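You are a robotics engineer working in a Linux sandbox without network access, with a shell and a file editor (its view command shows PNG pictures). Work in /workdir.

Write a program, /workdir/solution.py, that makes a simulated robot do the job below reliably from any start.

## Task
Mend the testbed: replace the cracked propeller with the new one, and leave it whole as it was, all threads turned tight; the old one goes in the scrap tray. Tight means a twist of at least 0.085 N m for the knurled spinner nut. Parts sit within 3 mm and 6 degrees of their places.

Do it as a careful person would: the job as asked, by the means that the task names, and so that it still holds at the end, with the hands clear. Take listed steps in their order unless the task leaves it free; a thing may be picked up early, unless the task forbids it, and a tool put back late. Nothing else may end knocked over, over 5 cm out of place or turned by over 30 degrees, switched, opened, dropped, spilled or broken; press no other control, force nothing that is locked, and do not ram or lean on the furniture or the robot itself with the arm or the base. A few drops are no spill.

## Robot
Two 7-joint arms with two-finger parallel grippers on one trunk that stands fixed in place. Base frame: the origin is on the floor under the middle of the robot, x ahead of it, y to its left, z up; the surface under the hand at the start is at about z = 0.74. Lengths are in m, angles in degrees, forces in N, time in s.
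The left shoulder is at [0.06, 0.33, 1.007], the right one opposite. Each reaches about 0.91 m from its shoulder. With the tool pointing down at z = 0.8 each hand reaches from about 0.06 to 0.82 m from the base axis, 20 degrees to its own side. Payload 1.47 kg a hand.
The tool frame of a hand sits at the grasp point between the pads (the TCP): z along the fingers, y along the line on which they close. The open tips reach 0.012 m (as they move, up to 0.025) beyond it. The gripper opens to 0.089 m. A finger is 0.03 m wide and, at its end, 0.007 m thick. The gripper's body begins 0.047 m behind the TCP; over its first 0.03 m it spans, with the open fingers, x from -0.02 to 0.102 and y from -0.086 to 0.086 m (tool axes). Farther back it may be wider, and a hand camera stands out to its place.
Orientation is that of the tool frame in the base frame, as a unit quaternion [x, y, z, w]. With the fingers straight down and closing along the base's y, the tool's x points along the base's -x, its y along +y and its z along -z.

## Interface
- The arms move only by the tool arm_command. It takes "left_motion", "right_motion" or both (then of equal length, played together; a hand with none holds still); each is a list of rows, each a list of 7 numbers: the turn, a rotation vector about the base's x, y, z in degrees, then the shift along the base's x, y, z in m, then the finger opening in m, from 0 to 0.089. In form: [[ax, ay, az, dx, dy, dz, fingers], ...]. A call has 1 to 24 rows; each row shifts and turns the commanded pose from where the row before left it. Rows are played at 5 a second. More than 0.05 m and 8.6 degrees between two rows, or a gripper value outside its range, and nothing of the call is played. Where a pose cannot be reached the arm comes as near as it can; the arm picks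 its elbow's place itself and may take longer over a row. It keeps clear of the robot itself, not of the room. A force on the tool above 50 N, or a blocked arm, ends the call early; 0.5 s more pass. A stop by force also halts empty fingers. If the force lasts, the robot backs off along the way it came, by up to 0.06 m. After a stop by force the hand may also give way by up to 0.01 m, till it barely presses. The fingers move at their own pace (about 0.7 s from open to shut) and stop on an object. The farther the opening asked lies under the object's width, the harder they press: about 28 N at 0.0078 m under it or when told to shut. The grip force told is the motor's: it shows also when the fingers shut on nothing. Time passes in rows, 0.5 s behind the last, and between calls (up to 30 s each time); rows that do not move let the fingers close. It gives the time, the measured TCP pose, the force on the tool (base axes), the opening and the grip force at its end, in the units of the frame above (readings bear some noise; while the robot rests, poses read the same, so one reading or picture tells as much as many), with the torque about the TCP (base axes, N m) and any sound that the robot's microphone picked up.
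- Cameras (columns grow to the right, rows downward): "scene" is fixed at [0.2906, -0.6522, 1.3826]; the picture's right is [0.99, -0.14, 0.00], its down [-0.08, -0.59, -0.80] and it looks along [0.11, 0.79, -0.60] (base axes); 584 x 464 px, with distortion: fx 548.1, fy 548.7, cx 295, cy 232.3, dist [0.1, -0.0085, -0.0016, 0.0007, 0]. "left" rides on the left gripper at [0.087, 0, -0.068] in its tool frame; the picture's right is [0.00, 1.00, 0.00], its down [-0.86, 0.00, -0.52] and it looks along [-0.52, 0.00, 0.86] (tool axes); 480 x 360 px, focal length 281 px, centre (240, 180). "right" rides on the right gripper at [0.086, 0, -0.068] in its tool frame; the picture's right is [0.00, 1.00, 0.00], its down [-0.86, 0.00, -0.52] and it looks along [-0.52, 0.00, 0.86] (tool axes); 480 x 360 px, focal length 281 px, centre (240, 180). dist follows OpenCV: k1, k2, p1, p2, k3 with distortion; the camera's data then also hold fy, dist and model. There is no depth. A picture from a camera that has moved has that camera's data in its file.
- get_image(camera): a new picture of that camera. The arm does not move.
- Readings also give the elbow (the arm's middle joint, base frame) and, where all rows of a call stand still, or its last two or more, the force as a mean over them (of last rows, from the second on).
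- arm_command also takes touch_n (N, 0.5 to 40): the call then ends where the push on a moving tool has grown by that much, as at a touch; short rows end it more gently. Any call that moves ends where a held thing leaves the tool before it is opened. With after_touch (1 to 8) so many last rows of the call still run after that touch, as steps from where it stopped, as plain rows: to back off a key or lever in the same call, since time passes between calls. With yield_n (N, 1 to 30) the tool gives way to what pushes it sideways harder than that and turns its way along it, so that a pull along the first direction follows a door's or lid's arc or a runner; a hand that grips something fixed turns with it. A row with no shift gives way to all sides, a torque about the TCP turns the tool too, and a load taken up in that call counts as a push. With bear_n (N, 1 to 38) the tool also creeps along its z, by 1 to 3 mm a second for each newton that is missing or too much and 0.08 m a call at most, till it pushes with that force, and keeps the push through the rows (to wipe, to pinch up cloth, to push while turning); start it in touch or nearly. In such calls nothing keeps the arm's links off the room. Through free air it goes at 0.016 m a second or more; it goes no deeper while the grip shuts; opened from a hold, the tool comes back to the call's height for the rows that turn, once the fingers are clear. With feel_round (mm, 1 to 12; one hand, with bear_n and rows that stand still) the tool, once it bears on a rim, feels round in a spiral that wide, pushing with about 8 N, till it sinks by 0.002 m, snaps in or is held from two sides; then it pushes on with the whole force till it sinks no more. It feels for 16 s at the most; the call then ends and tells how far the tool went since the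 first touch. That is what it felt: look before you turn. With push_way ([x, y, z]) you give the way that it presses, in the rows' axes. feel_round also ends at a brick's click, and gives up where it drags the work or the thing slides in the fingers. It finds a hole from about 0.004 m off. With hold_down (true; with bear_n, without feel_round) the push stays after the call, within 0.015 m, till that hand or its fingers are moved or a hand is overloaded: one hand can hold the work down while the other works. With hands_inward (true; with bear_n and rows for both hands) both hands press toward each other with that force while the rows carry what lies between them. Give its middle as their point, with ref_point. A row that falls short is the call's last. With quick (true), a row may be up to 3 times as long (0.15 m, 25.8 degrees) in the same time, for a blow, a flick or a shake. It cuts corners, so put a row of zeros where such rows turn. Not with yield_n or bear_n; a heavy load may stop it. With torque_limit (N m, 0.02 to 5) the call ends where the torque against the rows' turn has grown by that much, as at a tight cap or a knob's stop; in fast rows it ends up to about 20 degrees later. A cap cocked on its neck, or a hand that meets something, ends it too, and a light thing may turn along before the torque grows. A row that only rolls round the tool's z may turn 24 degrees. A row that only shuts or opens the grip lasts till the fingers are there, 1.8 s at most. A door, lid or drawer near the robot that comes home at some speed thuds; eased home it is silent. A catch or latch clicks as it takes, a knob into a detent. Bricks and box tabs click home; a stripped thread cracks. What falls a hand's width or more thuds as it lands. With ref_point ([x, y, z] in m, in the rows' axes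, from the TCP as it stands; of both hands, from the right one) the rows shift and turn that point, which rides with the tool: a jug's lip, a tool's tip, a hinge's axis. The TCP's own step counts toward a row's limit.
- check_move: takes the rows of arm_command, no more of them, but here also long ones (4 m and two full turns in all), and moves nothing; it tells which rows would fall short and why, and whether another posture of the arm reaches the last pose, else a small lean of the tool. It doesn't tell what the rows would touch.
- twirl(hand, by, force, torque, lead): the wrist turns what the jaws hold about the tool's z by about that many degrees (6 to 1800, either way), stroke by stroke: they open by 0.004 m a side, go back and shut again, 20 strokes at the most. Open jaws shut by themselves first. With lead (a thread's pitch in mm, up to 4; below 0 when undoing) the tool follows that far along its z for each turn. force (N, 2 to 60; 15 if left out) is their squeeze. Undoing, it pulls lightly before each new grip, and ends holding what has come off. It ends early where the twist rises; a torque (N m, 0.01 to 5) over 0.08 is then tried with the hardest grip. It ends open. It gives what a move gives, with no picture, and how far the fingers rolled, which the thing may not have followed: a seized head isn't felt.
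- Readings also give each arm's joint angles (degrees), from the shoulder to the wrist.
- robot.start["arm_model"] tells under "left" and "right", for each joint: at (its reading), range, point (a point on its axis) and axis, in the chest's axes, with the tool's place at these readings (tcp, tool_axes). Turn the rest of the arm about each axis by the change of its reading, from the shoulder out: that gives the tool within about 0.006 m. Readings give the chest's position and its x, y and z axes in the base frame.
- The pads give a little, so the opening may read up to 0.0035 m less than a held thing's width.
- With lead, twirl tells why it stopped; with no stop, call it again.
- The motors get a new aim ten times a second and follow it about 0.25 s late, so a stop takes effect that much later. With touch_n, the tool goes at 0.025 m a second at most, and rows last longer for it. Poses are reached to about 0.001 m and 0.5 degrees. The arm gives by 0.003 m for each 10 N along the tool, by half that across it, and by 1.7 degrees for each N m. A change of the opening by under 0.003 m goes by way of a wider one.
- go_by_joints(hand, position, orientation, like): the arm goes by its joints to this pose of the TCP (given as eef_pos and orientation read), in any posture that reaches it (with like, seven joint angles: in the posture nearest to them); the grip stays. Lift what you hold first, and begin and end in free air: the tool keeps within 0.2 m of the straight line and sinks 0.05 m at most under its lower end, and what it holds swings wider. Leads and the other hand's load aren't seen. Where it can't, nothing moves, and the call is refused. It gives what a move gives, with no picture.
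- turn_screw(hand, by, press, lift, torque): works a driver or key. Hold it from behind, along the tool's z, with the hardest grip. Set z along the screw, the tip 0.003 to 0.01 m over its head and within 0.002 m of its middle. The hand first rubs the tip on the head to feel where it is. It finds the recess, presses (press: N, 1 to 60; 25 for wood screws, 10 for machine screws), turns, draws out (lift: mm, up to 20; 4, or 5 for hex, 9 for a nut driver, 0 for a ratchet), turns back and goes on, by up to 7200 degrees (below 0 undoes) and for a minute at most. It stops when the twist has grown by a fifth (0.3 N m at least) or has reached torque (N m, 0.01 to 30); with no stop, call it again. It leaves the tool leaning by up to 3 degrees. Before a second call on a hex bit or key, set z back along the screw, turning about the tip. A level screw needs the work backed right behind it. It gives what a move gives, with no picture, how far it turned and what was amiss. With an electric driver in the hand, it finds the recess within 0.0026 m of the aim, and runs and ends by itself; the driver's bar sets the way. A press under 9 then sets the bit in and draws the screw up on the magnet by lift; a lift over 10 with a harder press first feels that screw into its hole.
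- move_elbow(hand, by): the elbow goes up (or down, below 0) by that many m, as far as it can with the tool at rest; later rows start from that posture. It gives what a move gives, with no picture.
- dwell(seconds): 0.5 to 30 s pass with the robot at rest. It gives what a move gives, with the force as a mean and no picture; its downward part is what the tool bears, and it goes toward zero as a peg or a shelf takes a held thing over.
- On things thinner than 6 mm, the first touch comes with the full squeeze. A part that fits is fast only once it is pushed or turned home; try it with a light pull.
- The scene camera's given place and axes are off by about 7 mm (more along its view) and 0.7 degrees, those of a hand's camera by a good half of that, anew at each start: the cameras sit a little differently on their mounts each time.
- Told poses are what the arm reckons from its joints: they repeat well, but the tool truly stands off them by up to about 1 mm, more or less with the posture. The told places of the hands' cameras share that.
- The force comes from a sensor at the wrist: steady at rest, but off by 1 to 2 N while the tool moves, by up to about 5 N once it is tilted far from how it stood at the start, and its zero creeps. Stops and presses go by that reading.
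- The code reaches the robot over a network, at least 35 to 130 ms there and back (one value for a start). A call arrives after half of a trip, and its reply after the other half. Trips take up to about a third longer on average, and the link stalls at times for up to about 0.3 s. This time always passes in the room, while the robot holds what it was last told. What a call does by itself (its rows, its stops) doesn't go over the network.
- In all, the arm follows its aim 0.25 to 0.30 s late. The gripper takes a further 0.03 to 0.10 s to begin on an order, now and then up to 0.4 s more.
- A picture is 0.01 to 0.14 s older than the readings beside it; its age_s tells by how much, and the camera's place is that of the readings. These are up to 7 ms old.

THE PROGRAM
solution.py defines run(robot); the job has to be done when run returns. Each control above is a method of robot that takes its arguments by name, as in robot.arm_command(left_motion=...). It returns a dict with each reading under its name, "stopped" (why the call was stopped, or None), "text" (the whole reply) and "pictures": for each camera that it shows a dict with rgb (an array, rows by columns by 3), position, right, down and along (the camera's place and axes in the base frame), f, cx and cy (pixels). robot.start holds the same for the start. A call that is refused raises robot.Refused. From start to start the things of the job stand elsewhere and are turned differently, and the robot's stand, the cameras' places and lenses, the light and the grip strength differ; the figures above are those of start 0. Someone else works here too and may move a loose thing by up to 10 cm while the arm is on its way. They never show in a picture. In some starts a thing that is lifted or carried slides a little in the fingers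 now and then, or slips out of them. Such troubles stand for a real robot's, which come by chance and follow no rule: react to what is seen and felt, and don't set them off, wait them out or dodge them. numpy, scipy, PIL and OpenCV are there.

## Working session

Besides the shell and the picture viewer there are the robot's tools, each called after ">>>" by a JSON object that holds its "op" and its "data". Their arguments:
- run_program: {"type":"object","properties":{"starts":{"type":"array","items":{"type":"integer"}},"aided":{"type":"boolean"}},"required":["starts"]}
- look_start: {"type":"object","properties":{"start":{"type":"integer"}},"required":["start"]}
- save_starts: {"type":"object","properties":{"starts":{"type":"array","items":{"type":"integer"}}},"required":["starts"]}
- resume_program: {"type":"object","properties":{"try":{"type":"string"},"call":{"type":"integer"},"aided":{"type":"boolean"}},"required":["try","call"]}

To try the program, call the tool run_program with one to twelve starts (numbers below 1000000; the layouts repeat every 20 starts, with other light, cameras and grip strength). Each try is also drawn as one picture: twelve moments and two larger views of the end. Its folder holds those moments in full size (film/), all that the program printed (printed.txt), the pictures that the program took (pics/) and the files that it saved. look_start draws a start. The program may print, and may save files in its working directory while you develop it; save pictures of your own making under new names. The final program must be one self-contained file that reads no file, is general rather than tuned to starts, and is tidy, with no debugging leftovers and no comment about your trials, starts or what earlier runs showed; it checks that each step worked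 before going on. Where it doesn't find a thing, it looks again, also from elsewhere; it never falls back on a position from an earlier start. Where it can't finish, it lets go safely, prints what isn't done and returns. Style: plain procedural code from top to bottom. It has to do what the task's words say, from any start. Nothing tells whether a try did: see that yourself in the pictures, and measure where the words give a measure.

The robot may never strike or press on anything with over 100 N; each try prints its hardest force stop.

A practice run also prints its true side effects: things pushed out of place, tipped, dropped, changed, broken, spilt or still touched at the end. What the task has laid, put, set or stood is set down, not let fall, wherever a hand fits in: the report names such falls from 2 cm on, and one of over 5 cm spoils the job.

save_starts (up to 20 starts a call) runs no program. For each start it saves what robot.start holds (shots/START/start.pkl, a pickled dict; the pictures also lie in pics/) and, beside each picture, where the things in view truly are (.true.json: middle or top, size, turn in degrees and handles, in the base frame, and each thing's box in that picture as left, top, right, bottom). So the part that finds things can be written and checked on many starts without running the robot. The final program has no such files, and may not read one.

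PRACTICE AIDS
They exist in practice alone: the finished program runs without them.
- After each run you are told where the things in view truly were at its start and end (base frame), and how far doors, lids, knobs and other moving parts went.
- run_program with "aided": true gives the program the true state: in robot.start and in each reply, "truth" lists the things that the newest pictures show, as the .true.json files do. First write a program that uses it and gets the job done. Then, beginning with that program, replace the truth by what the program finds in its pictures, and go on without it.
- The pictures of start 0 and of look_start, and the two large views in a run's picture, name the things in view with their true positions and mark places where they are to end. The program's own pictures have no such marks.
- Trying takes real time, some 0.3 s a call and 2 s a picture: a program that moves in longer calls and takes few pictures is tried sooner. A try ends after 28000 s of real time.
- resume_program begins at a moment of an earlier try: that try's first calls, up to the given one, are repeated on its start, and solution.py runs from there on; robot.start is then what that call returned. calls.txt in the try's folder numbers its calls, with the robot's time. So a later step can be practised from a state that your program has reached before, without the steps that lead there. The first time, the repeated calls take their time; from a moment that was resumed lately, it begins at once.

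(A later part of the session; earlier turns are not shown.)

>>> {"op": "run_program", "data": {"starts": [7,13,17,10,11,14,15,8], "aided": true}}

```text
start 7: the program ran to its end; ended at 977 s after 456 calls; force stops 0; side effects: none; picture: runs/025_start7/film.png
truly, at the start (base frame, m): new propeller middle [0.257, -0.208, 0.756], turned -98.0 degrees; thick washer middle [0.413, 0.0, 0.815], turned -90.0 degrees; wire guard middle [0.413, 0.0, 0.833], turned -90.0 degrees; knurled spinner nut middle [0.413, 0.0, 0.83], turned -90.0 degrees; cracked propeller middle [0.413, 0.0, 0.806], turned -90.0 degrees; scrap top [0.404, -0.219, 0.744], turned -99.0 degrees; scrap tray middle [0.404, -0.219, 0.751], turned -99.0 degrees; propeller block middle [0.257, -0.208, 0.748], turned -98.0 degrees
truly, at the end (base frame, m): new propeller middle [0.413, 0.0, 0.806], turned -90.0 degrees; thick washer middle [0.413, 0.0, 0.815], turned 24.0 degrees; wire guard middle [0.413, 0.0, 0.833], turned -90.0 degrees; knurled spinner nut middle [0.413, 0.0, 0.83], turned 143.0 degrees; cracked propeller middle [0.405, -0.219, 0.748], turned -99.0 degrees; scrap top [0.404, -0.219, 0.744], turned -99.0 degrees; motor carton middle [0.338, -0.44, 0.75], turned -84.0 degrees; teal mailer left inner wall middle [0.349, -0.549, 0.741], turned to -0.0 degrees (shut 90.0, open 0.0); teal mailer left wall top middle [0.349, -0.582, 0.741], turned to -0.0 degrees (shut 90.0, open 0.0); teal mailer left front ear middle [0.271, -0.629, 0.741], turned to -0.0 degrees (shut 90.0, open 0.0); teal mailer left outer wall middle [0.349, -0.616, 0.741], turned to -0.0 degrees (shut 90.0, open 0.0); teal mailer left back ear middle [0.426, -0.629, 0.741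], turned to 0.0 degrees (shut 90.0, open 0.0); teal mailer front wall middle [0.269, -0.73, 0.741], turned to 0.0 degrees (shut 90.0, open 0.0); teal mailer middle [0.349, -0.73, 0.741], turned -90.0 degrees; propeller block middle [0.257, -0.208, 0.748], turned -98.0 degrees; teal mailer left lid wing middle [0.506, -0.636, 0.741], turned to 0.0 degrees (shut 90.0, open 0.0)
truly, parts that move: teal mailer left inner wall turns from 90 (shut) to 0 (open) degrees: -0 at the start, -0 to -0 on the way, -0 at the end; teal mailer left wall top turns from 90 (shut) to 0 (open) degrees: -0 at the start, -0 to -0 on the way, -0 at the end; teal mailer left front ear turns from 90 (shut) to 0 (open) degrees: -0 at the start, -0 to -0 on the way, -0 at the end; teal mailer left outer wall turns from 90 (shut) to 0 (open) degrees: -0 at the start, -0 to -0 on the way, -0 at the end; teal mailer left back ear turns from 90 (shut) to 0 (open) degrees: 0 at the start, 0 to 0 on the way, 0 at the end; teal mailer front wall turns from 90 (shut) to 0 (open) degrees: 0 at the start, 0 to 0 on the way, 0 at the end; teal mailer left lid wing turns from 90 (shut) to 0 (open) degrees: 0 at the start, 0 to 0 on the way, 0 at the end
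Mishap: the nut has slipped out
Mishap: the nut has slipped out
Mishap: the nut has slipped out
Mishap: the nut has slipped out
Mishap: the nut has slipped out
Mishap: the washer has slipped out
Mishap: the washer has slipped out
The testbed is mended.

start 13: the program ran to its end; ended at 933 s after 412 calls; force stops 0; side effects: none; picture: runs/025_start13/film.png
truly, at the start (base frame, m): new propeller middle [0.266, -0.04, 0.756], turned -118.0 degrees; thick washer middle [0.413, 0.15, 0.815], turned -90.0 degrees; wire guard middle [0.413, 0.15, 0.833], turned -90.0 degrees; knurled spinner nut middle [0.413, 0.15, 0.83], turned -90.0 degrees; cracked propeller middle [0.413, 0.15, 0.806], turned -90.0 degrees; scrap top [0.448, -0.08, 0.744], turned -90.0 degrees; testbed leaflet middle [0.679, 0.169, 0.873], turned -86.0 degrees; yellow plug middle [0.475, 0.57, 0.746], turned 180.0 degrees; scrap tray middle [0.448, -0.08, 0.751], turned -90.0 degrees; propeller block middle [0.266, -0.04, 0.748], turned -118.0 degrees; blue plug middle [0.365, 0.587, 0.746], turned 180.0 degrees; red plug middle [0.42, 0.632, 0.746], turned 180.0 degrees; green plug middle [0.31, 0.62, 0.746], turned 180.0 degrees; motor carton middle [0.338, -0.29, 0.75], turned -84.0 degrees
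truly, at the end (base frame, m): new propeller middle [0.413, 0.15, 0.806], turned -90.0 degrees; thick washer middle [0.413, 0.15, 0.815], turned -89.0 degrees; wire guard middle [0.413, 0.15, 0.833], turned -90.0 degrees; knurled spinner nut middle [0.413, 0.15, 0.83], turned 143.0 degrees; teal mailer left front ear middle [0.271, -0.479, 0.741], turned to -0.0 degrees (shut 90.0, open 0.0); teal mailer left outer wall middle [0.349, -0.466, 0.741], turned to -0.0 degrees (shut 90.0, open 0.0); teal mailer left wall top middle [0.349, -0.432, 0.741], turned to -0.0 degrees (shut 90.0, open 0.0); teal mailer front wall middle [0.269, -0.58, 0.741], turned to 0.0 degrees (shut 90.0, open 0.0); teal mailer left inner wall middle [0.349, -0.399, 0.741], turned to -0.0 degrees (shut 90.0, open 0.0); teal mailer middle [0.349, -0.58, 0.741], turned -90.0 degrees; teal mailer left back ear middle [0.426, -0.479, 0.741], turned to 0.0 degrees (shut 90.0, open 0.0); teal mailer back wall middle [0.428, -0.58, 0.741], turned to -0.0 degrees (shut 90.0, open 0.0); teal mailer right front ear middle [0.271, -0.681, 0.741], turned to -0.0 degrees (shut 90.0, open 0.0); teal mailer right outer wall middle [0.349, -0.694, 0.741], turned to -0.0 degrees (shut 90.0, open 0.0); teal mailer lid middle [0.506, -0.58, 0.741], turned to -0.0 degrees (shut 90.0, open 0.0); teal mailer right back ear middle [0.426, -0.681, 0.741], turned to 0.0 degrees (shut 90.0, open 0.0)
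truly, parts that move: teal mailer left wall top turns from 90 (shut) to 0 (open) degrees: -0 at the start, -0 to -0 on the way, -0 at the end; teal mailer left inner wall turns from 90 (shut) to 0 (open) degrees: -0 at the start, -0 to -0 on the way, -0 at the end; teal mailer left lid wing turns from 90 (shut) to 0 (open) degrees: 0 at the start, 0 to 0 on the way, 0 at the end; teal mailer left front ear turns from 90 (shut) to 0 (open) degrees: -0 at the start, -0 to -0 on the way, -0 at the end; teal mailer left outer wall turns from 90 (shut) to 0 (open) degrees: -0 at the start, -0 to -0 on the way, -0 at the end; teal mailer front wall turns from 90 (shut) to 0 (open) degrees: 0 at the start, 0 to 0 on the way, 0 at the end; teal mailer left back ear turns from 90 (shut) to 0 (open) degrees: 0 at the start, 0 to 0 on the way, 0 at the end; teal mailer back wall turns from 90 (shut) to 0 (open) degrees: -0 at the start, -0 to -0 on the way, -0 at the end
Mishap: the washer has slipped out
Mishap: the washer has slipped out
Mishap: the nut has slipped out
Mishap: the nut has slipped out
Mishap: the nut has slipped out
Mishap: the nut has slipped out
The testbed is mended.

start 17: the program ran to its end; ended at 1684 s after 755 calls; force stops 0; side effects: none; picture: runs/025_start17/film.png
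truly, at the start (base frame, m): new propeller middle [0.346, 0.055, 0.756], turned -103.0 degrees; thick washer middle [0.513, 0.15, 0.815], turned -90.0 degrees; wire guard middle [0.513, 0.15, 0.833], turned -90.0 degrees; knurled spinner nut middle [0.513, 0.15, 0.83], turned -90.0 degrees; cracked propeller middle [0.513, 0.15, 0.806], turned -90.0 degrees; scrap top [0.548, -0.08, 0.744], turned -90.0 degrees; propeller block middle [0.346, 0.055, 0.748], turned -103.0 degrees; scrap tray middle [0.548, -0.08, 0.751], turned -90.0 degrees; motor carton middle [0.438, -0.29, 0.75], turned -84.0 degrees
truly, at the end (base frame, m): new propeller middle [0.346, 0.055, 0.756], turned -103.0 degrees; thick washer middle [0.406, 0.161, 0.744], turned -119.0 degrees; wire guard middle [0.533, 0.365, 0.781], turned -90.0 degrees; knurled spinner nut middle [0.354, 0.209, 0.751], turned -127.0 degrees; teal mailer left front ear middle [0.371, -0.479, 0.741], turned to -0.0 degrees (shut 90.0, open 0.0); teal mailer front wall middle [0.37, -0.58, 0.741], turned to 0.0 degrees (shut 90.0, open 0.0); teal mailer left outer wall middle [0.449, -0.466, 0.741], turned to -0.0 degrees (shut 90.0, open 0.0); teal mailer left wall top middle [0.449, -0.432, 0.741], turned to -0.0 degrees (shut 90.0, open 0.0); teal mailer left inner wall middle [0.449, -0.399, 0.741], turned to -0.0 degrees (shut 90.0, open 0.0); teal mailer middle [0.449, -0.58, 0.741], turned -90.0 degrees; teal mailer right front ear middle [0.371, -0.681, 0.741], turned to -0.0 degrees (shut 90.0, open 0.0); motor carton middle [0.438, -0.29, 0.75], turned -84.0 degrees; teal mailer left back ear middle [0.527, -0.479, 0.741], turned to 0.0 degrees (shut 90.0, open 0.0); teal mailer back wall middle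 [0.528, -0.58, 0.741], turned to -0.0 degrees (shut 90.0, open 0.0); teal mailer right outer wall middle [0.449, -0.694, 0.741], turned to -0.0 degrees (shut 90.0, open 0.0)
truly, parts that move: teal mailer left front ear turns from 90 (shut) to 0 (open) degrees: -0 at the start, -0 to -0 on the way, -0 at the end; teal mailer left outer wall turns from 90 (shut) to 0 (open) degrees: -0 at the start, -0 to -0 on the way, -0 at the end; teal mailer left wall top turns from 90 (shut) to 0 (open) degrees: -0 at the start, -0 to -0 on the way, -0 at the end; teal mailer left inner wall turns from 90 (shut) to 0 (open) degrees: -0 at the start, -0 to -0 on the way, -0 at the end; teal mailer left back ear turns from 90 (shut) to 0 (open) degrees: 0 at the start, 0 to 0 on the way, 0 at the end; teal mailer back wall turns from 90 (shut) to 0 (open) degrees: -0 at the start, -0 to -0 on the way, -0 at the end; teal mailer front wall turns from 90 (shut) to 0 (open) degrees: 0 at the start, 0 to 0 on the way, 0 at the end; teal mailer right front ear turns from 90 (shut) to 0 (open) degrees: -0 at the start, -0 to -0 on the way, -0 at the end
Mishap: the nut has slipped out
Mishap: the nut has slipped out
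Mishap: the nut could not be made out
Mishap: the nut has slipped out
Mishap: the nut could not be made out
Mishap: the nut has slipped out
Mishap: the washer has slipped out
Mishap: the washer could not be made out
Mishap: the washer has slipped out
Mishap: the washer could not be made out
Mishap: the washer could not be made out
Mishap: the washer could not be made out
Mishap: the washer could not be made out
Mishap: the washer could not be made out
Mishap: the washer could not be made out
Mishap: the washer could not be made out
Stopped: a step failed again and again. Not done: take off guard, nut and washer; lay the cracked propeller in the tray; fit the new propeller, the washer and the nut; fit the guard.

start 10: the program ran to its end; ended at 711 s after 342 calls; force stops 0; side effects: none; picture: runs/025_start10/film.png
truly, at the start (base frame, m): new propeller middle [0.312, -0.153, 0.756], turned -102.0 degrees; thick washer middle [0.413, 0.1, 0.815], turned -90.0 degrees; wire guard middle [0.413, 0.1, 0.833], turned -90.0 degrees; knurled spinner nut middle [0.413, 0.1, 0.83], turned -90.0 degrees; cracked propeller middle [0.413, 0.1, 0.806], turned -90.0 degrees; scrap top [0.425, -0.119, 0.744], turned -80.0 degrees; scrap tray middle [0.425, -0.119, 0.751], turned -80.0 degrees; propeller block middle [0.312, -0.153, 0.748], turned -102.0 degrees; motor carton middle [0.338, -0.34, 0.75], turned -84.0 degrees
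truly, at the end (base frame, m): new propeller middle [0.312, -0.153, 0.756], turned -102.0 degrees; thick washer middle [0.339, 0.109, 0.758], turned -89.0 degrees; wire guard middle [0.432, 0.316, 0.781], turned -90.0 degrees; knurled spinner nut middle [0.27, 0.149, 0.751], turned 28.0 degrees; cracked propeller middle [0.413, 0.1, 0.806], turned -90.0 degrees; scrap top [0.425, -0.119, 0.744], turned -80.0 degrees; teal mailer left front ear middle [0.271, -0.529, 0.741], turned to -0.0 degrees (shut 90.0, open 0.0); teal mailer left wall top middle [0.349, -0.482, 0.741], turned to -0.0 degrees (shut 90.0, open 0.0); teal mailer left inner wall middle [0.349, -0.449, 0.741], turned to -0.0 degrees (shut 90.0, open 0.0); teal mailer left outer wall middle [0.349, -0.516, 0.741], turned to -0.0 degrees (shut 90.0, open 0.0); green plug middle [0.31, 0.57, 0.746], turned -180.0 degrees; blue plug middle [0.365, 0.537, 0.746], turned -180.0 degrees; motor carton middle [0.338, -0.34, 0.75], turned -84.0 degrees; teal mailer front wall middle [0.27, -0.63, 0.741], turned to 0.0 degrees (shut 90.0, open 0.0); teal mailer left back ear middle [0.427, -0.529, 0.741], turned to 0.0 degrees (shut 90.0, open 0.0); teal mailer middle [0.349, -0.63, 0.741], turned -90.0 degrees
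truly, parts that move: teal mailer left inner wall turns from 90 (shut) to 0 (open) degrees: -0 at the start, -0 to -0 on the way, -0 at the end; teal mailer left lid wing turns from 90 (shut) to 0 (open) degrees: 0 at the start, 0 to 0 on the way, 0 at the end; teal mailer left front ear turns from 90 (shut) to 0 (open) degrees: -0 at the start, -0 to -0 on the way, -0 at the end; teal mailer left wall top turns from 90 (shut) to 0 (open) degrees: -0 at the start, -0 to -0 on the way, -0 at the end; teal mailer left outer wall turns from 90 (shut) to 0 (open) degrees: -0 at the start, -0 to -0 on the way, -0 at the end; teal mailer front wall turns from 90 (shut) to 0 (open) degrees: 0 at the start, 0 to 0 on the way, 0 at the end; teal mailer left back ear turns from 90 (shut) to 0 (open) degrees: 0 at the start, 0 to 0 on the way, 0 at the end
Mishap: the nut has slipped out
Mishap: the washer has slipped out
Mishap: the washer was not found
Mishap: the washer was not found
Mishap: the washer was not found
Mishap: the washer was not found
Mishap: the washer was not found
Mishap: the washer was not found
Mishap: the washer was not found
Mishap: the washer was not found
Mishap: the washer was not found
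Stopped: a step failed again and again. Not done: take off guard, nut and washer; lay the cracked propeller in the tray; fit the new propeller, the washer and the nut; fit the guard.

start 11: the program ran to its end; ended at 888 s after 483 calls; force stops 0; side effects: ts nut on the floor; picture: runs/025_start11/film.png
truly, at the start (base frame, m): new propeller middle [0.409, -0.209, 0.756], turned -79.0 degrees; thick washer middle [0.513, 0.05, 0.815], turned -90.0 degrees; wire guard middle [0.513, 0.05, 0.833], turned -90.0 degrees; knurled spinner nut middle [0.513, 0.05, 0.83], turned -90.0 degrees; cracked propeller middle [0.513, 0.05, 0.806], turned -90.0 degrees; scrap top [0.548, -0.18, 0.744], turned -90.0 degrees; propeller block middle [0.409, -0.209, 0.748], turned -79.0 degrees; scrap tray middle [0.548, -0.18, 0.751], turned -90.0 degrees; motor carton middle [0.438, -0.39, 0.75], turned -84.0 degrees
truly, at the end (base frame, m): new propeller middle [0.513, 0.051, 0.806], turned -90.0 degrees; thick washer middle [0.513, 0.05, 0.815], turned 44.0 degrees; wire guard middle [0.533, 0.265, 0.781], turned -90.0 degrees; cracked propeller middle [0.548, -0.179, 0.748], turned -90.0 degrees; scrap top [0.548, -0.18, 0.744], turned -90.0 degrees; green plug middle [0.41, 0.52, 0.746], turned -180.0 degrees; teal mailer left front ear middle [0.371, -0.579, 0.741], turned to -0.0 degrees (shut 90.0, open 0.0); teal mailer left inner wall middle [0.449, -0.499, 0.741], turned to -0.0 degrees (shut 90.0, open 0.0); blue plug middle [0.465, 0.487, 0.746], turned -180.0 degrees; teal mailer left wall top middle [0.449, -0.532, 0.741], turned to -0.0 degrees (shut 90.0, open 0.0); teal mailer left outer wall middle [0.449, -0.566, 0.741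], turned to -0.0 degrees (shut 90.0, open 0.0); teal mailer front wall middle [0.37, -0.68, 0.741], turned to 0.0 degrees (shut 90.0, open 0.0); red plug middle [0.52, 0.532, 0.746], turned -180.0 degrees; teal mailer middle [0.449, -0.68, 0.741], turned -90.0 degrees; yellow plug middle [0.575, 0.47, 0.746], turned -180.0 degrees; propeller block middle [0.409, -0.209, 0.748], turned -79.0 degrees
truly, parts that move: teal mailer left inner wall turns from 90 (shut) to 0 (open) degrees: -0 at the start, -0 to -0 on the way, -0 at the end; teal mailer left wall top turns from 90 (shut) to 0 (open) degrees: -0 at the start, -0 to -0 on the way, -0 at the end; teal mailer left outer wall turns from 90 (shut) to 0 (open) degrees: -0 at the start, -0 to -0 on the way, -0 at the end; teal mailer left back ear turns from 90 (shut) to 0 (open) degrees: 0 at the start, 0 to 0 on the way, 0 at the end; teal mailer left front ear turns from 90 (shut) to 0 (open) degrees: -0 at the start, -0 to -0 on the way, -0 at the end; teal mailer front wall turns from 90 (shut) to 0 (open) degrees: 0 at the start, 0 to 0 on the way, 0 at the end
Mishap: the nut has slipped out
Mishap: the washer has slipped out
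Mishap: the nut has slipped out
Mishap: the nut was not found
Mishap: the nut was not found
Mishap: the nut was not found
Mishap: the nut was not found
Mishap: the nut was not found
Mishap: the nut was not found
Mishap: the nut was not found
Mishap: the nut was not found
Mishap: the nut was not found
Stopped: a step failed again and again. Not done: fit the new propeller, the washer and the nut; fit the guard.

start 14: the program ran to its end; ended at 1280 s after 567 calls; force stops 0; side effects: none; picture: runs/025_start14/film.png
truly, at the start (base frame, m): new propeller middle [0.244, -0.087, 0.756], turned -97.0 degrees; thick washer middle [0.413, 0.1, 0.815], turned -90.0 degrees; wire guard middle [0.413, 0.1, 0.833], turned -90.0 degrees; knurled spinner nut middle [0.413, 0.1, 0.83], turned -90.0 degrees; cracked propeller middle [0.413, 0.1, 0.806], turned -90.0 degrees; scrap top [0.448, -0.13, 0.744], turned -90.0 degrees; scrap tray middle [0.448, -0.13, 0.751], turned -90.0 degrees; propeller block middle [0.244, -0.087, 0.748], turned -97.0 degrees; testbed leaflet middle [0.681, -0.003, 0.873], turned -80.0 degrees; motor carton middle [0.338, -0.34, 0.75], turned -84.0 degrees
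truly, at the end (base frame, m): new propeller middle [0.244, -0.087, 0.756], turned -97.0 degrees; thick washer middle [0.37, 0.122, 0.754], turned -14.0 degrees; wire guard middle [0.433, 0.316, 0.781], turned -90.0 degrees; knurled spinner nut middle [0.27, 0.15, 0.751], turned 53.0 degrees; cracked propeller middle [0.413, 0.1, 0.806], turned -90.0 degrees; teal mailer left front ear middle [0.271, -0.529, 0.741], turned to -0.0 degrees (shut 90.0, open 0.0); teal mailer left wall top middle [0.349, -0.482, 0.741], turned to -0.0 degrees (shut 90.0, open 0.0); teal mailer left inner wall middle [0.349, -0.449, 0.741], turned to -0.0 degrees (shut 90.0, open 0.0); teal mailer left outer wall middle [0.349, -0.516, 0.741], turned to -0.0 degrees (shut 90.0, open 0.0); teal mailer front wall middle [0.269, -0.63, 0.741], turned to 0.0 degrees (shut 90.0, open 0.0); teal mailer left back ear middle [0.426, -0.529, 0.741], turned to 0.0 degrees (shut 90.0, open 0.0); teal mailer middle [0.349, -0.63, 0.741], turned -90.0 degrees; teal mailer back wall middle [0.428, -0.63, 0.741], turned to -0.0 degrees (shut 90.0, open 0.0); teal mailer right front ear middle [0.271, -0.731, 0.741], turned to -0.0 degrees (shut 90.0, open 0.0); teal mailer lid middle [0.506, -0.63, 0.741], turned to -0.0 degrees (shut 90.0, open 0.0); teal mailer right outer wall middle [0.349, -0.744, 0.741], turned to -0.0 degrees (shut 90.0, open 0.0)
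truly, parts that move: teal mailer left front ear turns from 90 (shut) to 0 (open) degrees: -0 at the start, -0 to -0 on the way, -0 at the end; teal mailer left wall top turns from 90 (shut) to 0 (open) degrees: -0 at the start, -0 to -0 on the way, -0 at the end; teal mailer left inner wall turns from 90 (shut) to 0 (open) degrees: -0 at the start, -0 to -0 on the way, -0 at the end; teal mailer left outer wall turns from 90 (shut) to 0 (open) degrees: -0 at the start, -0 to -0 on the way, -0 at the end; teal mailer front wall turns from 90 (shut) to 0 (open) degrees: 0 at the start, 0 to 0 on the way, 0 at the end; teal mailer left back ear turns from 90 (shut) to 0 (open) degrees: 0 at the start, 0 to 0 on the way, 0 at the end; teal mailer back wall turns from 90 (shut) to 0 (open) degrees: -0 at the start, -0 to -0 on the way, -0 at the end; teal mailer right front ear turns from 90 (shut) to 0 (open) degrees: -0 at the start, -0 to -0 on the way, -0 at the end
Mishap: the nut has slipped out
Mishap: the nut has slipped out
Mishap: the nut has slipped out
Mishap: the washer has slipped out
Mishap: the washer could not be made out
Mishap: the left hand met something on its way
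Mishap: the washer could not be made out
Mishap: the washer could not be made out
Mishap: the washer could not be made out
Mishap: the washer could not be made out
Mishap: the washer could not be made out
Mishap: the washer could not be made out
Mishap: the washer could not be made out
Stopped: a step failed again and again. Not done: take off guard, nut and washer; lay the cracked propeller in the tray; fit the new propeller, the washer and the nut; fit the guard.

start 15: the program ran to its end; ended at 977 s after 457 calls; force stops 0; side effects: none; picture: runs/025_start15/film.png
truly, at the start (base frame, m): new propeller middle [0.394, -0.09, 0.756], turned -73.0 degrees; thick washer middle [0.463, 0.15, 0.815], turned -90.0 degrees; wire guard middle [0.463, 0.15, 0.833], turned -90.0 degrees; knurled spinner nut middle [0.463, 0.15, 0.83], turned -90.0 degrees; cracked propeller middle [0.463, 0.15, 0.806], turned -90.0 degrees; scrap top [0.498, -0.08, 0.744], turned -90.0 degrees; propeller block middle [0.394, -0.09, 0.748], turned -73.0 degrees; scrap tray middle [0.498, -0.08, 0.751], turned -90.0 degrees; motor carton middle [0.388, -0.29, 0.75], turned -84.0 degrees
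truly, at the end (base frame, m): new propeller middle [0.463, 0.15, 0.806], turned -90.0 degrees; thick washer middle [0.463, 0.15, 0.815], turned -23.0 degrees; wire guard middle [0.463, 0.15, 0.833], turned -90.0 degrees; knurled spinner nut middle [0.463, 0.15, 0.83], turned 155.0 degrees; cracked propeller middle [0.498, -0.08, 0.748], turned -90.0 degrees; scrap top [0.498, -0.08, 0.744], turned -90.0 degrees; teal mailer left front ear middle [0.321, -0.479, 0.741], turned to -0.0 degrees (shut 90.0, open 0.0); teal mailer front wall middle [0.319, -0.58, 0.741], turned to 0.0 degrees (shut 90.0, open 0.0); teal mailer left outer wall middle [0.399, -0.466, 0.741], turned to -0.0 degrees (shut 90.0, open 0.0); teal mailer left wall top middle [0.399, -0.432, 0.741], turned to -0.0 degrees (shut 90.0, open 0.0); teal mailer left inner wall middle [0.399, -0.399, 0.741], turned to -0.0 degrees (shut 90.0, open 0.0); teal mailer middle [0.399, -0.58, 0.741], turned -90.0 degrees; teal mailer left back ear middle [0.476, -0.479, 0.741], turned to 0.0 degrees (shut 90.0, open 0.0); motor carton middle [0.388, -0.29, 0.75], turned -84.0 degrees; teal mailer right front ear middle [0.321, -0.681, 0.741], turned to -0.0 degrees (shut 90.0, open 0.0); teal mailer back wall middle [0.478, -0.58, 0.741], turned to -0.0 degrees (shut 90.0, open 0.0)
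truly, parts that move: teal mailer left front ear turns from 90 (shut) to 0 (open) degrees: -0 at the start, -0 to -0 on the way, -0 at the end; teal mailer front wall turns from 90 (shut) to 0 (open) degrees: 0 at the start, 0 to 0 on the way, 0 at the end; teal mailer left outer wall turns from 90 (shut) to 0 (open) degrees: -0 at the start, -0 to -0 on the way, -0 at the end; teal mailer left wall top turns from 90 (shut) to 0 (open) degrees: -0 at the start, -0 to -0 on the way, -0 at the end; teal mailer left inner wall turns from 90 (shut) to 0 (open) degrees: -0 at the start, -0 to -0 on the way, -0 at the end; teal mailer left back ear turns from 90 (shut) to 0 (open) degrees: 0 at the start, 0 to 0 on the way, 0 at the end; teal mailer right front ear turns from 90 (shut) to 0 (open) degrees: -0 at the start, -0 to -0 on the way, -0 at the end; teal mailer back wall turns from 90 (shut) to 0 (open) degrees: -0 at the start, -0 to -0 on the way, -0 at the end
Mishap: the washer has slipped out
Mishap: the washer has slipped out
Mishap: the nut has slipped out
Mishap: the nut has slipped out
Mishap: the nut has slipped out
Mishap: the nut has slipped out
Mishap: the nut has slipped out
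Mishap: the guard has slipped out
The testbed is mended.

start 8: the program ran to its end; ended at 1129 s after 527 calls; force stops 0; side effects: none; picture: runs/025_start8/film.png
truly, at the start (base frame, m): new propeller middle [0.356, -0.112, 0.756], turned -74.0 degrees; thick washer middle [0.413, 0.1, 0.815], turned -90.0 degrees; wire guard middle [0.413, 0.1, 0.833], turned -90.0 degrees; knurled spinner nut middle [0.413, 0.1, 0.83], turned -90.0 degrees; cracked propeller middle [0.413, 0.1, 0.806], turned -90.0 degrees; scrap top [0.448, -0.13, 0.744], turned -90.0 degrees; scrap tray middle [0.448, -0.13, 0.751], turned -90.0 degrees; propeller block middle [0.356, -0.112, 0.748], turned -74.0 degrees; motor carton middle [0.338, -0.34, 0.75], turned -84.0 degrees; testbed leaflet middle [0.728, 0.108, 0.873], turned -79.0 degrees
truly, at the end (base frame, m): new propeller middle [0.413, 0.101, 0.806], turned -90.0 degrees; thick washer middle [0.413, 0.101, 0.815], turned 135.0 degrees; wire guard middle [0.413, 0.1, 0.833], turned -90.0 degrees; knurled spinner nut middle [0.413, 0.1, 0.83], turned 163.0 degrees; cracked propeller middle [0.448, -0.129, 0.748], turned -90.0 degrees; scrap top [0.448, -0.13, 0.744], turned -90.0 degrees; teal mailer left front ear middle [0.271, -0.529, 0.741], turned to -0.0 degrees (shut 90.0, open 0.0); teal mailer left wall top middle [0.349, -0.482, 0.741], turned to -0.0 degrees (shut 90.0, open 0.0); teal mailer left inner wall middle [0.349, -0.449, 0.741], turned to -0.0 degrees (shut 90.0, open 0.0); green plug middle [0.31, 0.57, 0.746], turned -180.0 degrees; teal mailer left outer wall middle [0.349, -0.516, 0.741], turned to -0.0 degrees (shut 90.0, open 0.0); blue plug middle [0.365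, 0.537, 0.746], turned -180.0 degrees; teal mailer front wall middle [0.27, -0.63, 0.741], turned to 0.0 degrees (shut 90.0, open 0.0); teal mailer left back ear middle [0.427, -0.529, 0.741], turned to 0.0 degrees (shut 90.0, open 0.0); red plug middle [0.42, 0.582, 0.746], turned -180.0 degrees; teal mailer middle [0.349, -0.63, 0.741], turned -90.0 degrees
truly, parts that move: teal mailer left inner wall turns from 90 (shut) to 0 (open) degrees: -0 at the start, -0 to -0 on the way, -0 at the end; teal mailer left lid wing turns from 90 (shut) to 0 (open) degrees: 0 at the start, 0 to 0 on the way, 0 at the end; teal mailer left front ear turns from 90 (shut) to 0 (open) degrees: -0 at the start, -0 to -0 on the way, -0 at the end; teal mailer left wall top turns from 90 (shut) to 0 (open) degrees: -0 at the start, -0 to -0 on the way, -0 at the end; teal mailer left outer wall turns from 90 (shut) to 0 (open) degrees: -0 at the start, -0 to -0 on the way, -0 at the end; teal mailer front wall turns from 90 (shut) to 0 (open) degrees: 0 at the start, 0 to 0 on the way, 0 at the end; teal mailer left back ear turns from 90 (shut) to 0 (open) degrees: 0 at the start, 0 to 0 on the way, 0 at the end
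Mishap: the guard has slipped out
Mishap: the nut has slipped out
Mishap: the nut has slipped out
Mishap: the nut could not be made out
Mishap: the nut has slipped out
Mishap: the nut has slipped out
Mishap: the nut has slipped out
Mishap: the washer has slipped out
Mishap: the washer has slipped out
Mishap: the washer has slipped out
The testbed is mended.
```

```bash
cd /workdir/runs; for s in 15 8; do echo == $s; grep -n -B8 -A22 "guard has slipped" 025_start$s/out.txt | cut -c1-230; done
```

```text
== 15
188- 900.3    find v405 nut (0.4637 0.1509 0.8190 y90.2 t0.0) err [0.7 0.9 0. ] y0.2 q 0.55 0.0s
189- 903.8    axis v409 (0.4636 0.1509 0.7400 y0.3 t0.0) q 0.47
190- 903.8    find v409 new propeller (0.4641 0.1510 0.8021 y89.9 t0.7) err [1.1 1.  0.1] y-0.1 q 0.68 0.5s
191- 903.8 #409 insert left guard
192- 903.8 #409 grasp left guard
193- 911.5    find v414 guard (0.4834 0.3651 0.7406 y89.8 t0.3) err [0.4 1.1 0.6] y0.8 q 0.59 1.8s
194- 917.6    hand v418 guard d [ 0.2  0.3 -0. ] [-0.1 -0.1 -0.1] q 0.48 (0.4831 0.3651 0.7401 y90.0 t0.2) err [0.1 1.1 0.1] y1.0
195- 924.9    #422 arm_command [0.4763, 0.2936, 0.9332] w 0.014 F [0.9, -0.1, -0.4] ['heard: thud', 'stopped in row 8 (left hand): the held thing left the tool; the commanded pose is now the measured one'] 
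196: 924.9 PRINT Mishap: the guard has slipped out
197- 924.9 #422 recover left
198- 928.7 #424 insert left guard
199- 928.7 #424 grasp left guard
200- 928.7 #424 search left guard 
201- 930.9    find v427 guard (0.4807 0.3440 0.7401 y89.9 t0.5) err [-0.3  1.   0.1] y-0.1 q 0.56 1.8s
202- 940.6    find v431 guard (0.4810 0.3442 0.7407 y90.1 t0.4) err [0.  1.2 0.7] y0.1 q 0.59 1.3s
203- 946.1    hand v435 guard d [0.3 0.  0.6] [-0.4 -0.   0. ] q 0.48 (0.4810 0.3444 0.7404 y89.9 t0.3) err [0.  1.4 0.4] y-0.1
204- 957.2    axis v442 (0.4636 0.1505 0.7400 y0.3 t0.0) q 0.43
205- 957.2    hand v442 guard d [-0.2  0.2  0.9] [-0.4 -0.4 -0.2] q 0.50 (0.4633 0.1504 0.8424 y90.5 t0.5) err [0.3 0.4 0.4] y0.5
206- 961.4    axis v446 (0.4636 0.1506 0.7400 y0.2 t0.0) q 0.41
207- 961.4    hand v446 guard d [-0.1 -0.  -0. ] [ 0.  -0.2 -0. ] q 0.51 (0.4639 0.1506 0.8082 y90.5 t0.3) err [0.9 0.6 2.2] y0.5
208- 966.8    #449 arm_command [0.4635, 0.1506, 0.8822] w 0.024 F [1.0, 0.7, -0.1] ['stopped in row 14 (left hand): touch'] 
209- 967.8    hand v451 guard d [-0.3  0.4 -0.1] [-0.3 -0.3 -0. ] q 0.52 (0.4629 0.1506 0.7920 y90.1 t0.6) err [-0.1  0.6  0. ] y0.1
210- 971.3    axis v455 (0.4636 0.1507 0.7400 y0.2 t0.0) q 0.46
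211- 971.3    find v455 guard (0.4629 0.1504 0.7924 y90.0 t0.6) err [-0.1  0.4  0.4] y-0.0 q 0.65 1.2s
212- 971.3 #455 withdraw left
213- 976.9 PRINT The testbed is mended.
== 8
5-  15.1    -> (0.4128 0.1009 0.7400 y0.1 t0.0) [-1.5  3.4 -0.5 -0.3 -0.5  0.1]
6-  15.1 #14 free_spots left  
7-  18.0    -> [ 20. 215.] 2071 [-102.   195.1] [ 90.  241.2]
8-  18.0 #17 grasp left guard
9-  22.4    axis v021 (0.4129 0.1008 0.7400 y0.0 t0.0) q 0.48
10-  22.4    find v021 guard (0.4125 0.1008 0.7918 y89.9 t0.4) err [-0.5  0.8 -0.2] y-0.1 q 0.64 1.5s
11-  28.1    hand v025 guard d [-0.   0.5  0.2] [-0.2 -0.1 -0. ] q 0.53 (0.4123 0.1007 0.7918 y90.1 t0.5) err [-0.7  0.7 -0.2] y0.1
12-  31.6 #27 set_down left 
13:  32.8 PRINT Mishap: the guard has slipped out
14-  32.8 #28 recover left
15-  36.5 #30 grasp left guard
16-  36.5 #30 search left guard 
17-  38.8    find v033 guard (0.4121 0.1010 0.7914 y89.9 t0.6) err [-0.9  1.  -0.6] y-0.1 q 0.31 2.1s
18-  44.9    axis v037 (0.4130 0.1007 0.7400 y0.0 t0.0) q 0.47
19-  44.9    find v037 guard (0.4124 0.1006 0.7918 y89.7 t0.5) err [-0.6  0.6 -0.2] y-0.3 q 0.65 1.5s
20-  50.7    hand v041 guard d [-0.3 -0.3  0.1] [-0.  -0.2 -0.2] q 0.53 (0.4122 0.1007 0.7917 y89.8 t0.6) err [-0.8  0.7 -0.3] y-0.2
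21-  54.2 #43 set_down left 
22-  64.5    hand v048 guard d [-0.3  0.4  4.9] [ 0.1 -0.9 -1. ] q 0.51 (0.4319 0.3157 0.7647 y91.1 t1.1) err [-0.1  0.7  2.7] y0.1
23-  69.6    #51 arm_command [0.4321, 0.3163, 0.8344] w 0.0242 F [-0.1, 0.1, -0.3] ['stopped in row 10 (left hand): touch'] 
24-  72.5    find v055 guard (0.4316 0.3154 0.7404 y90.2 t0.3) err [-0.4  0.4  0.4] y0.2 q 0.60 1.3s
25-  82.7    axis v060 (0.4127 0.1007 0.7400 y0.0 t0.0) q 0.54
26-  82.7    find v060 cracked propeller (0.4128 0.1005 0.8019 y90.1 t0.7) err [-0.2  0.5 -0.1] y0.1 q 0.68 0.4s
27-  82.7 #60 grasp left nut
28-  85.6    axis v063 (0.4127 0.1008 0.7400 y0.1 t0.0) q 0.56
29-  85.6    find v063 nut (0.4127 0.1008 0.8190 y90.1 t0.0) err [-0.3  0.8  0. ] y0.1 q 0.71 0.0s
30-  89.9    hand v067 nut d [0.  0.  0.3] [ 0.  0. -0.] q 0.39 (0.4129 0.1008 0.8191 y90.1 t0.1) err [-0.1  0.8  0.1] y0.1
31- 162.9    #69 twirl [0.4132, 0.1, 0.848] w 0.0281 F [0.0, 0.3, -0.2] ['fingers rolled: -990.0', 'strokes: 7'] [26, 1, 7, 137, 0, 41, 154]
32- 234.2    #71 twirl [0.4129, 0.1001, 0.8518] w 0.0261 F [0.2, 0.5, 0.1] ['fingers rolled: -900.0', 'strokes: 6'] [19, 0, 14, 138, -1, 41, 155]
33- 264.7    #73 twirl [0.4123, 0.1006, 0.8568] w 0.0168 F [0.0, 0.1, -0.2] ['fingers rolled: -360.0', 'strokes: 3', 'stopped: it has come off its thread and is still held'] [18, 0, 15, 137, -1, 43, 154]
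34- 266.5 #74 free_spots left  
35- 270.9    #76 arm_command [0.3541, 0.1139, 0.882] w 0.0199 F [0.0, 0.4, -0.3] ['heard: thud'] 
```

```bash
cd /workdir/runs; for s in 7 13 17 10 11 14 15 8; do echo == $s; grep -h "DROP\|LANDED" 025_start$s/out.txt | cut -c1-130; done
```

```text
== 7
 250.7 DROP nut at [-144.5   57.8  105.9]
 262.3 LANDED nut [-140.    46.2   11. ] yaw 120.0 tilt 0
 280.9 DROP nut at [-140.5   47.1   47.9]
 294.1 LANDED nut [-140.    47.2   11. ] yaw 109.0 tilt 0
 316.3 DROP nut at [-144.8   57.9  107.2]
 328.6 LANDED nut [-145.    45.2   11. ] yaw 115.0 tilt 0
 349.1 DROP nut at [-144.8   45.8  114.5]
 361.3 LANDED nut [-146.    44.2   11. ] yaw 110.0 tilt 0
 383.3 DROP nut at [-144.3   58.3  106.7]
 395.3 LANDED nut [-143.    47.2   11. ] yaw 115.0 tilt 0
 449.5 DROP washer at [-81.8  18.9 104.2]
 464.7 LANDED washer [-54.8  12.2  14. ] yaw -91.0 tilt 0
 676.0 DROP washer at [-59.5  -0.4 102.9]
 691.0 LANDED washer [-78.1  -0.6  14. ] yaw -2.0 tilt 0
== 13
 451.4 DROP washer at [-177.     8.6   48.6]
 471.8 LANDED washer [-175.7    8.7    4. ] yaw -90.0 tilt 0
 491.8 DROP washer at [-177.     9.2  114.9]
 511.0 LANDED washer [-175.7    8.6    4. ] yaw -89.0 tilt 0
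 565.4 DROP nut at [-142.2   49.6   36.9]
 578.0 LANDED nut [-141.6   48.7   11. ] yaw 115.0 tilt 0
 597.4 DROP nut at [-141.8   49.2   92.3]
 610.1 LANDED nut [-142.6   49.7   11. ] yaw 110.0 tilt 0
 628.6 DROP nut at [-143.3   50.    92.6]
 640.3 LANDED nut [-141.6   47.7   11. ] yaw 115.0 tilt 0
 662.3 DROP nut at [-44.   15.7 102.8]
 674.0 LANDED nut [-178.6   60.7   11. ] yaw 142.0 tilt 0
== 17
 251.7 DROP nut at [-46.6  11.  114.1]
 263.7 LANDED nut [-31.5   8.7  21. ] yaw 119.0 tilt 0
 283.6 DROP nut at [-31.1   8.5  81.1]
 297.5 LANDED nut [-32.5   8.7  21. ] yaw 138.0 tilt 0
 441.8 DROP nut at [-31.8   8.4  81.8]
 455.8 LANDED nut [-32.5   7.7  21. ] yaw 114.0 tilt 0
 601.1 DROP nut at [-32.4   8.1 115. ]
 617.8 LANDED nut [-42.5 -12.3  19. ] yaw -151.0 tilt 90
 638.4 DROP nut at [-93.3  18.4 113.1]
 665.4 LANDED nut [-135.5   51.7    9. ] yaw -159.0 tilt 89
 753.3 DROP washer at [-128.5   28.3  105.7]
 768.3 LANDED washer [-107.7   22.6    4. ] yaw -89.0 tilt 0
 898.4 DROP washer at [-107.6   22.5   92.7]
 914.9 LANDED washer [-106.6   10.8    4. ] yaw -119.0 tilt 0
== 10
 249.9 DROP nut at [-141.3   30.5  115.4]
 261.5 LANDED nut [-122.4   28.8   11. ] yaw 120.0 tilt 0
 318.0 DROP washer at [-81.1  18.2 104.5]
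== 11
 256.1 DROP nut at [-105.7   23.1  115.4]
 267.6 LANDED nut [-85.   19.1  21. ] yaw 120.0 tilt 0
 324.3 DROP washer at [-147.    14.4  106. ]
 345.2 LANDED washer [-155.7   30.1    4. ] yaw 15.0 tilt 180
 595.6 DROP nut at [-143.5   49.3   91.8]
== 14
 249.5 DROP nut at [-139.9   31.1  115.1]
 261.4 LANDED nut [-121.9   25.7   11. ] yaw 120.0 tilt 0
 284.5 DROP nut at [-131.    28.8  104.7]
 297.2 LANDED nut [-127.9   26.7   11. ] yaw 57.0 tilt 0
 316.9 DROP nut at [-129.    27.2   49. ]
 331.3 LANDED nut [-127.9   26.7   11. ] yaw 53.0 tilt 0
 400.1 DROP washer at [-34.7   8.  104.2]
 414.4 LANDED washer [-42.1  20.8  14. ] yaw -14.0 tilt 180
== 15
 285.9 DROP washer at [-151.8  -13.8  106.9]
 306.2 LANDED washer [-149.6   -0.9    4. ] yaw -89.0 tilt 0
 488.4 DROP washer at [-147.8   -5.4   60.2]
 513.2 LANDED washer [-149.5   -4.7    4. ] yaw -84.0 tilt 0
 568.6 DROP nut at [-143.7   49.6  114. ]
 580.3 LANDED nut [-143.7   48.6   11. ] yaw 121.0 tilt 0
 598.8 DROP nut at [-142.9   50.    70.6]
 611.3 LANDED nut [-144.7   48.6   11. ] yaw 98.0 tilt 0
 629.9 DROP nut at [-144.    50.2  103.5]
 641.6 LANDED nut [-141.7   45.6   11. ] yaw 123.0 tilt 0
 660.6 DROP nut at [-140.4   47.3   93.1]
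 673.6 LANDED nut [-140.7   46.6   11. ] yaw 96.0 tilt 0
 691.0 DROP nut at [-140.1   47.6   48.5]
 703.1 LANDED nut [-140.7   46.6   11. ] yaw 107.0 tilt 0
== 8
 270.9 DROP nut at [-58.9  13.4 114.5]
 282.3 LANDED nut [-40.7   9.2  21. ] yaw 119.0 tilt 0
 301.6 DROP nut at [-40.3   9.2  80.9]
 315.4 LANDED nut [-41.7   9.2  21. ] yaw 137.0 tilt 0
 458.2 DROP nut at [-82.2  17.8 104.7]
 470.4 LANDED nut [-62.7  13.2  21. ] yaw 127.0 tilt 0
 496.8 DROP nut at [-62.2  13.3  69.8]
 509.4 LANDED nut [-62.7  14.2  21. ] yaw 113.0 tilt 0
 527.6 DROP nut at [-63.4  15.8  92.3]
 539.9 LANDED nut [-62.7  14.2  21. ] yaw 102.0 tilt 0
 755.9 DROP washer at [-59.3  -0.4 103. ]
 770.1 LANDED washer [-82.8  -0.7  14. ] yaw -129.0 tilt 0
 790.2 DROP washer at [-35.6   0.7 102.6]
 804.4 LANDED washer [-58.9   2.2  14. ] yaw -149.0 tilt 0
 825.9 DROP washer at [-14.9   1.  103.1]
 839.9 LANDED washer [-109.9   20.4    4. ] yaw -135.0 tilt 180
```

```bash
cd /workdir/runs; echo == 17; awk '$1>745 && $1<1010' 025_start17/out.txt | cut -c1-200; echo == 10; awk '$1>315 && $1<420' 025_start10/out.txt | cut -c1-200
```

```text
== 17
 746.4    hand v329 washer d [-0.   0.   0.2] [-0. -0.  0.] q 0.58 (0.5122 0.1504 0.8110 y90.1 t0.2) err [-0.8  0.4  0. ] y0.1
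 749.5 #331 free_spots left  
 753.3    #333 arm_command [0.3836, 0.1784, 0.8727] w 0.0212 F [-0.5, -0.4, 0.1] ['heard: thud'] 
 753.3 DROP washer at [-128.5   28.3  105.7]
 755.0 PRINT Mishap: the washer has slipped out
 755.0 #334 recover left
 762.0 #337 grasp left washer
 768.3    axis v342 (0.5127 0.1504 0.7400 y0.0 t0.0) q 0.52
 768.3    find v342 washer (0.4046 0.1734 0.7400 y0.0 t0.0) err [-0.4  0.4  0. ] y0.0 q 0.99 0.5s
 768.3 LANDED washer [-107.7   22.6    4. ] yaw -89.0 tilt 0
 768.3    way yaw 180 room 4 off 8
 780.1    find v347 washer None q 0.00 0.6s
 780.1 #347 search left washer 
 787.4    find v351 washer (0.4044 0.1736 0.7400 y0.0 t0.0) err [-0.6  0.6  0. ] y0.0 q 0.99 0.9s
 799.6    find v356 washer None q 0.00 0.5s
 799.6 #356 search left washer 
 808.4    find v360 washer (0.4054 0.1724 0.7400 y0.0 t0.0) err [ 0.4 -0.6  0. ] y0.0 q 0.99 0.7s
 808.4    way yaw 180 room 3 off 8
 822.0    find v365 washer None q 0.00 0.7s
 822.0 #365 search left washer 
 831.0    find v369 washer (0.4052 0.1730 0.7400 y0.0 t0.0) err [ 0.2 -0.   0. ] y0.0 q 0.95 0.6s
 831.0    way yaw 180 room 4 off 8
 844.5    find v374 washer None q 0.00 0.6s
 844.5 #374 search left washer 
 850.0    find v378 washer (0.4037 0.1720 0.7400 y0.0 t0.0) err [-1.3 -1.   0. ] y0.0 q 0.98 0.8s
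 850.0    way yaw 180 room 5 off 8
 860.3    find v383 washer None q 0.00 0.6s
 860.3 PRINT Mishap: the washer could not be made out
 860.3 #383 recover left
 868.3 #386 grasp left washer
 877.2    axis v391 (0.5125 0.1502 0.7400 y0.0 t0.0) q 0.51
 877.2    find v391 washer (0.4046 0.1734 0.7400 y0.0 t0.0) err [-0.4  0.4  0. ] y0.0 q 0.99 0.6s
 877.2    way yaw 15 room 0 off 8
 888.7    find v396 washer (0.4050 0.1723 0.7400 y0.0 t0.0) err [ 0.  -0.7  0. ] y0.0 q 0.97 0.1s
 893.4    hand v400 washer d [ 0.   0.  -0.8] [ 0. -0.  0.] q 0.75 (0.4049 0.1728 0.7407 y14.8 t0.2) err [-0.1 -0.2  0.7] y-0.2
 896.3 #402 free_spots left  
 898.4 DROP washer at [-107.6   22.5   92.7]
 900.0 PRINT Mishap: the washer has slipped out
 900.0 #404 recover left
 907.2 #407 grasp left washer
 914.9    axis v412 (0.5126 0.1502 0.7400 y0.1 t0.0) q 0.51
 914.9    find v412 washer (0.4058 0.1617 0.7400 y0.0 t0.0) err [-0.2  0.7  0. ] y0.0 q 0.99 0.4s
 914.9 LANDED washer [-106.6   10.8    4. ] yaw -119.0 tilt 0
 914.9    way yaw 180 room 3 off 8
 926.6    find v417 washer None q 0.00 0.6s
 926.6 #417 search left washer 
 933.8    find v421 washer (0.4055 0.1620 0.7400 y0.0 t0.0) err [-0.5  1.   0. ] y0.0 q 0.98 0.7s
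 945.8    find v426 washer None q 0.00 0.4s
 945.8 #426 search left washer 
 954.4    find v430 washer (0.4063 0.1614 0.7400 y0.0 t0.0) err [0.3 0.4 0. ] y0.0 q 0.99 1.0s
 968.4    find v435 washer None q 0.00 0.8s
 968.4 #435 search left washer 
 977.6    find v439 washer (0.4062 0.1617 0.7400 y0.0 t0.0) err [0.2 0.7 0. ] y0.0 q 0.95 0.8s
 991.3    find v444 washer None q 0.00 0.6s
 991.3 #444 search left washer 
 996.8    find v448 washer (0.4048 0.1605 0.7400 y0.0 t0.0) err [-1.2 -0.5  0. ] y0.0 q 0.97 0.9s
 996.8    way yaw 180 room 4 off 8
1007.2    find v453 washer None q 0.00 0.5s
1007.2 PRINT Mishap: the washer could not be made out
1007.2 #453 recover left
== 10
 315.1 #103 free_spots left  
 318.0    #105 arm_command [0.3311, 0.1195, 0.8715] w 0.0212 F [-0.4, 0.3, -0.1] ['heard: thud'] 
 318.0 DROP washer at [-81.1  18.2 104.5]
 319.6 PRINT Mishap: the washer has slipped out
 319.6 #106 recover left
 326.4 #109 grasp left washer
 332.5    axis v114 (0.4121 0.1012 0.7400 y0.0 t0.0) q 0.57
 332.5    find v114 washer None q 0.00 0.4s
 332.5 #114 search left washer 
 337.0    find v118 washer None q 0.00 0.7s
 340.6    find v121 washer None q 0.00 0.8s
 344.9    find v124 washer None q 0.00 1.0s
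 348.6    find v127 washer None q 0.00 0.8s
 355.1    find v131 washer None q 0.00 0.7s
 360.4    find v134 washer None q 0.00 0.8s
 360.4 PRINT Mishap: the washer was not found
 360.4 #134 recover left
 365.3 #136 grasp left washer
 372.2    axis v140 (0.4123 0.1010 0.7400 y-0.0 t0.0) q 0.55
 372.2    find v140 washer None q 0.00 0.6s
 372.2 #140 search left washer 
 376.6    find v144 washer None q 0.00 0.6s
 380.2    find v147 washer None q 0.00 0.7s
 384.5    find v150 washer None q 0.00 0.8s
 388.1    find v153 washer None q 0.00 0.7s
 395.3    find v156 washer None q 0.00 0.7s
 400.6    find v159 washer None q 0.00 0.9s
 400.6 PRINT Mishap: the washer was not found
 400.6 #159 recover left
 405.5 #161 grasp left washer
 412.3    axis v165 (0.4123 0.1008 0.7400 y0.0 t0.0) q 0.59
 412.3    find v165 washer None q 0.00 0.4s
 412.3 #165 search left washer 
 416.7    find v169 washer None q 0.00 0.5s
```

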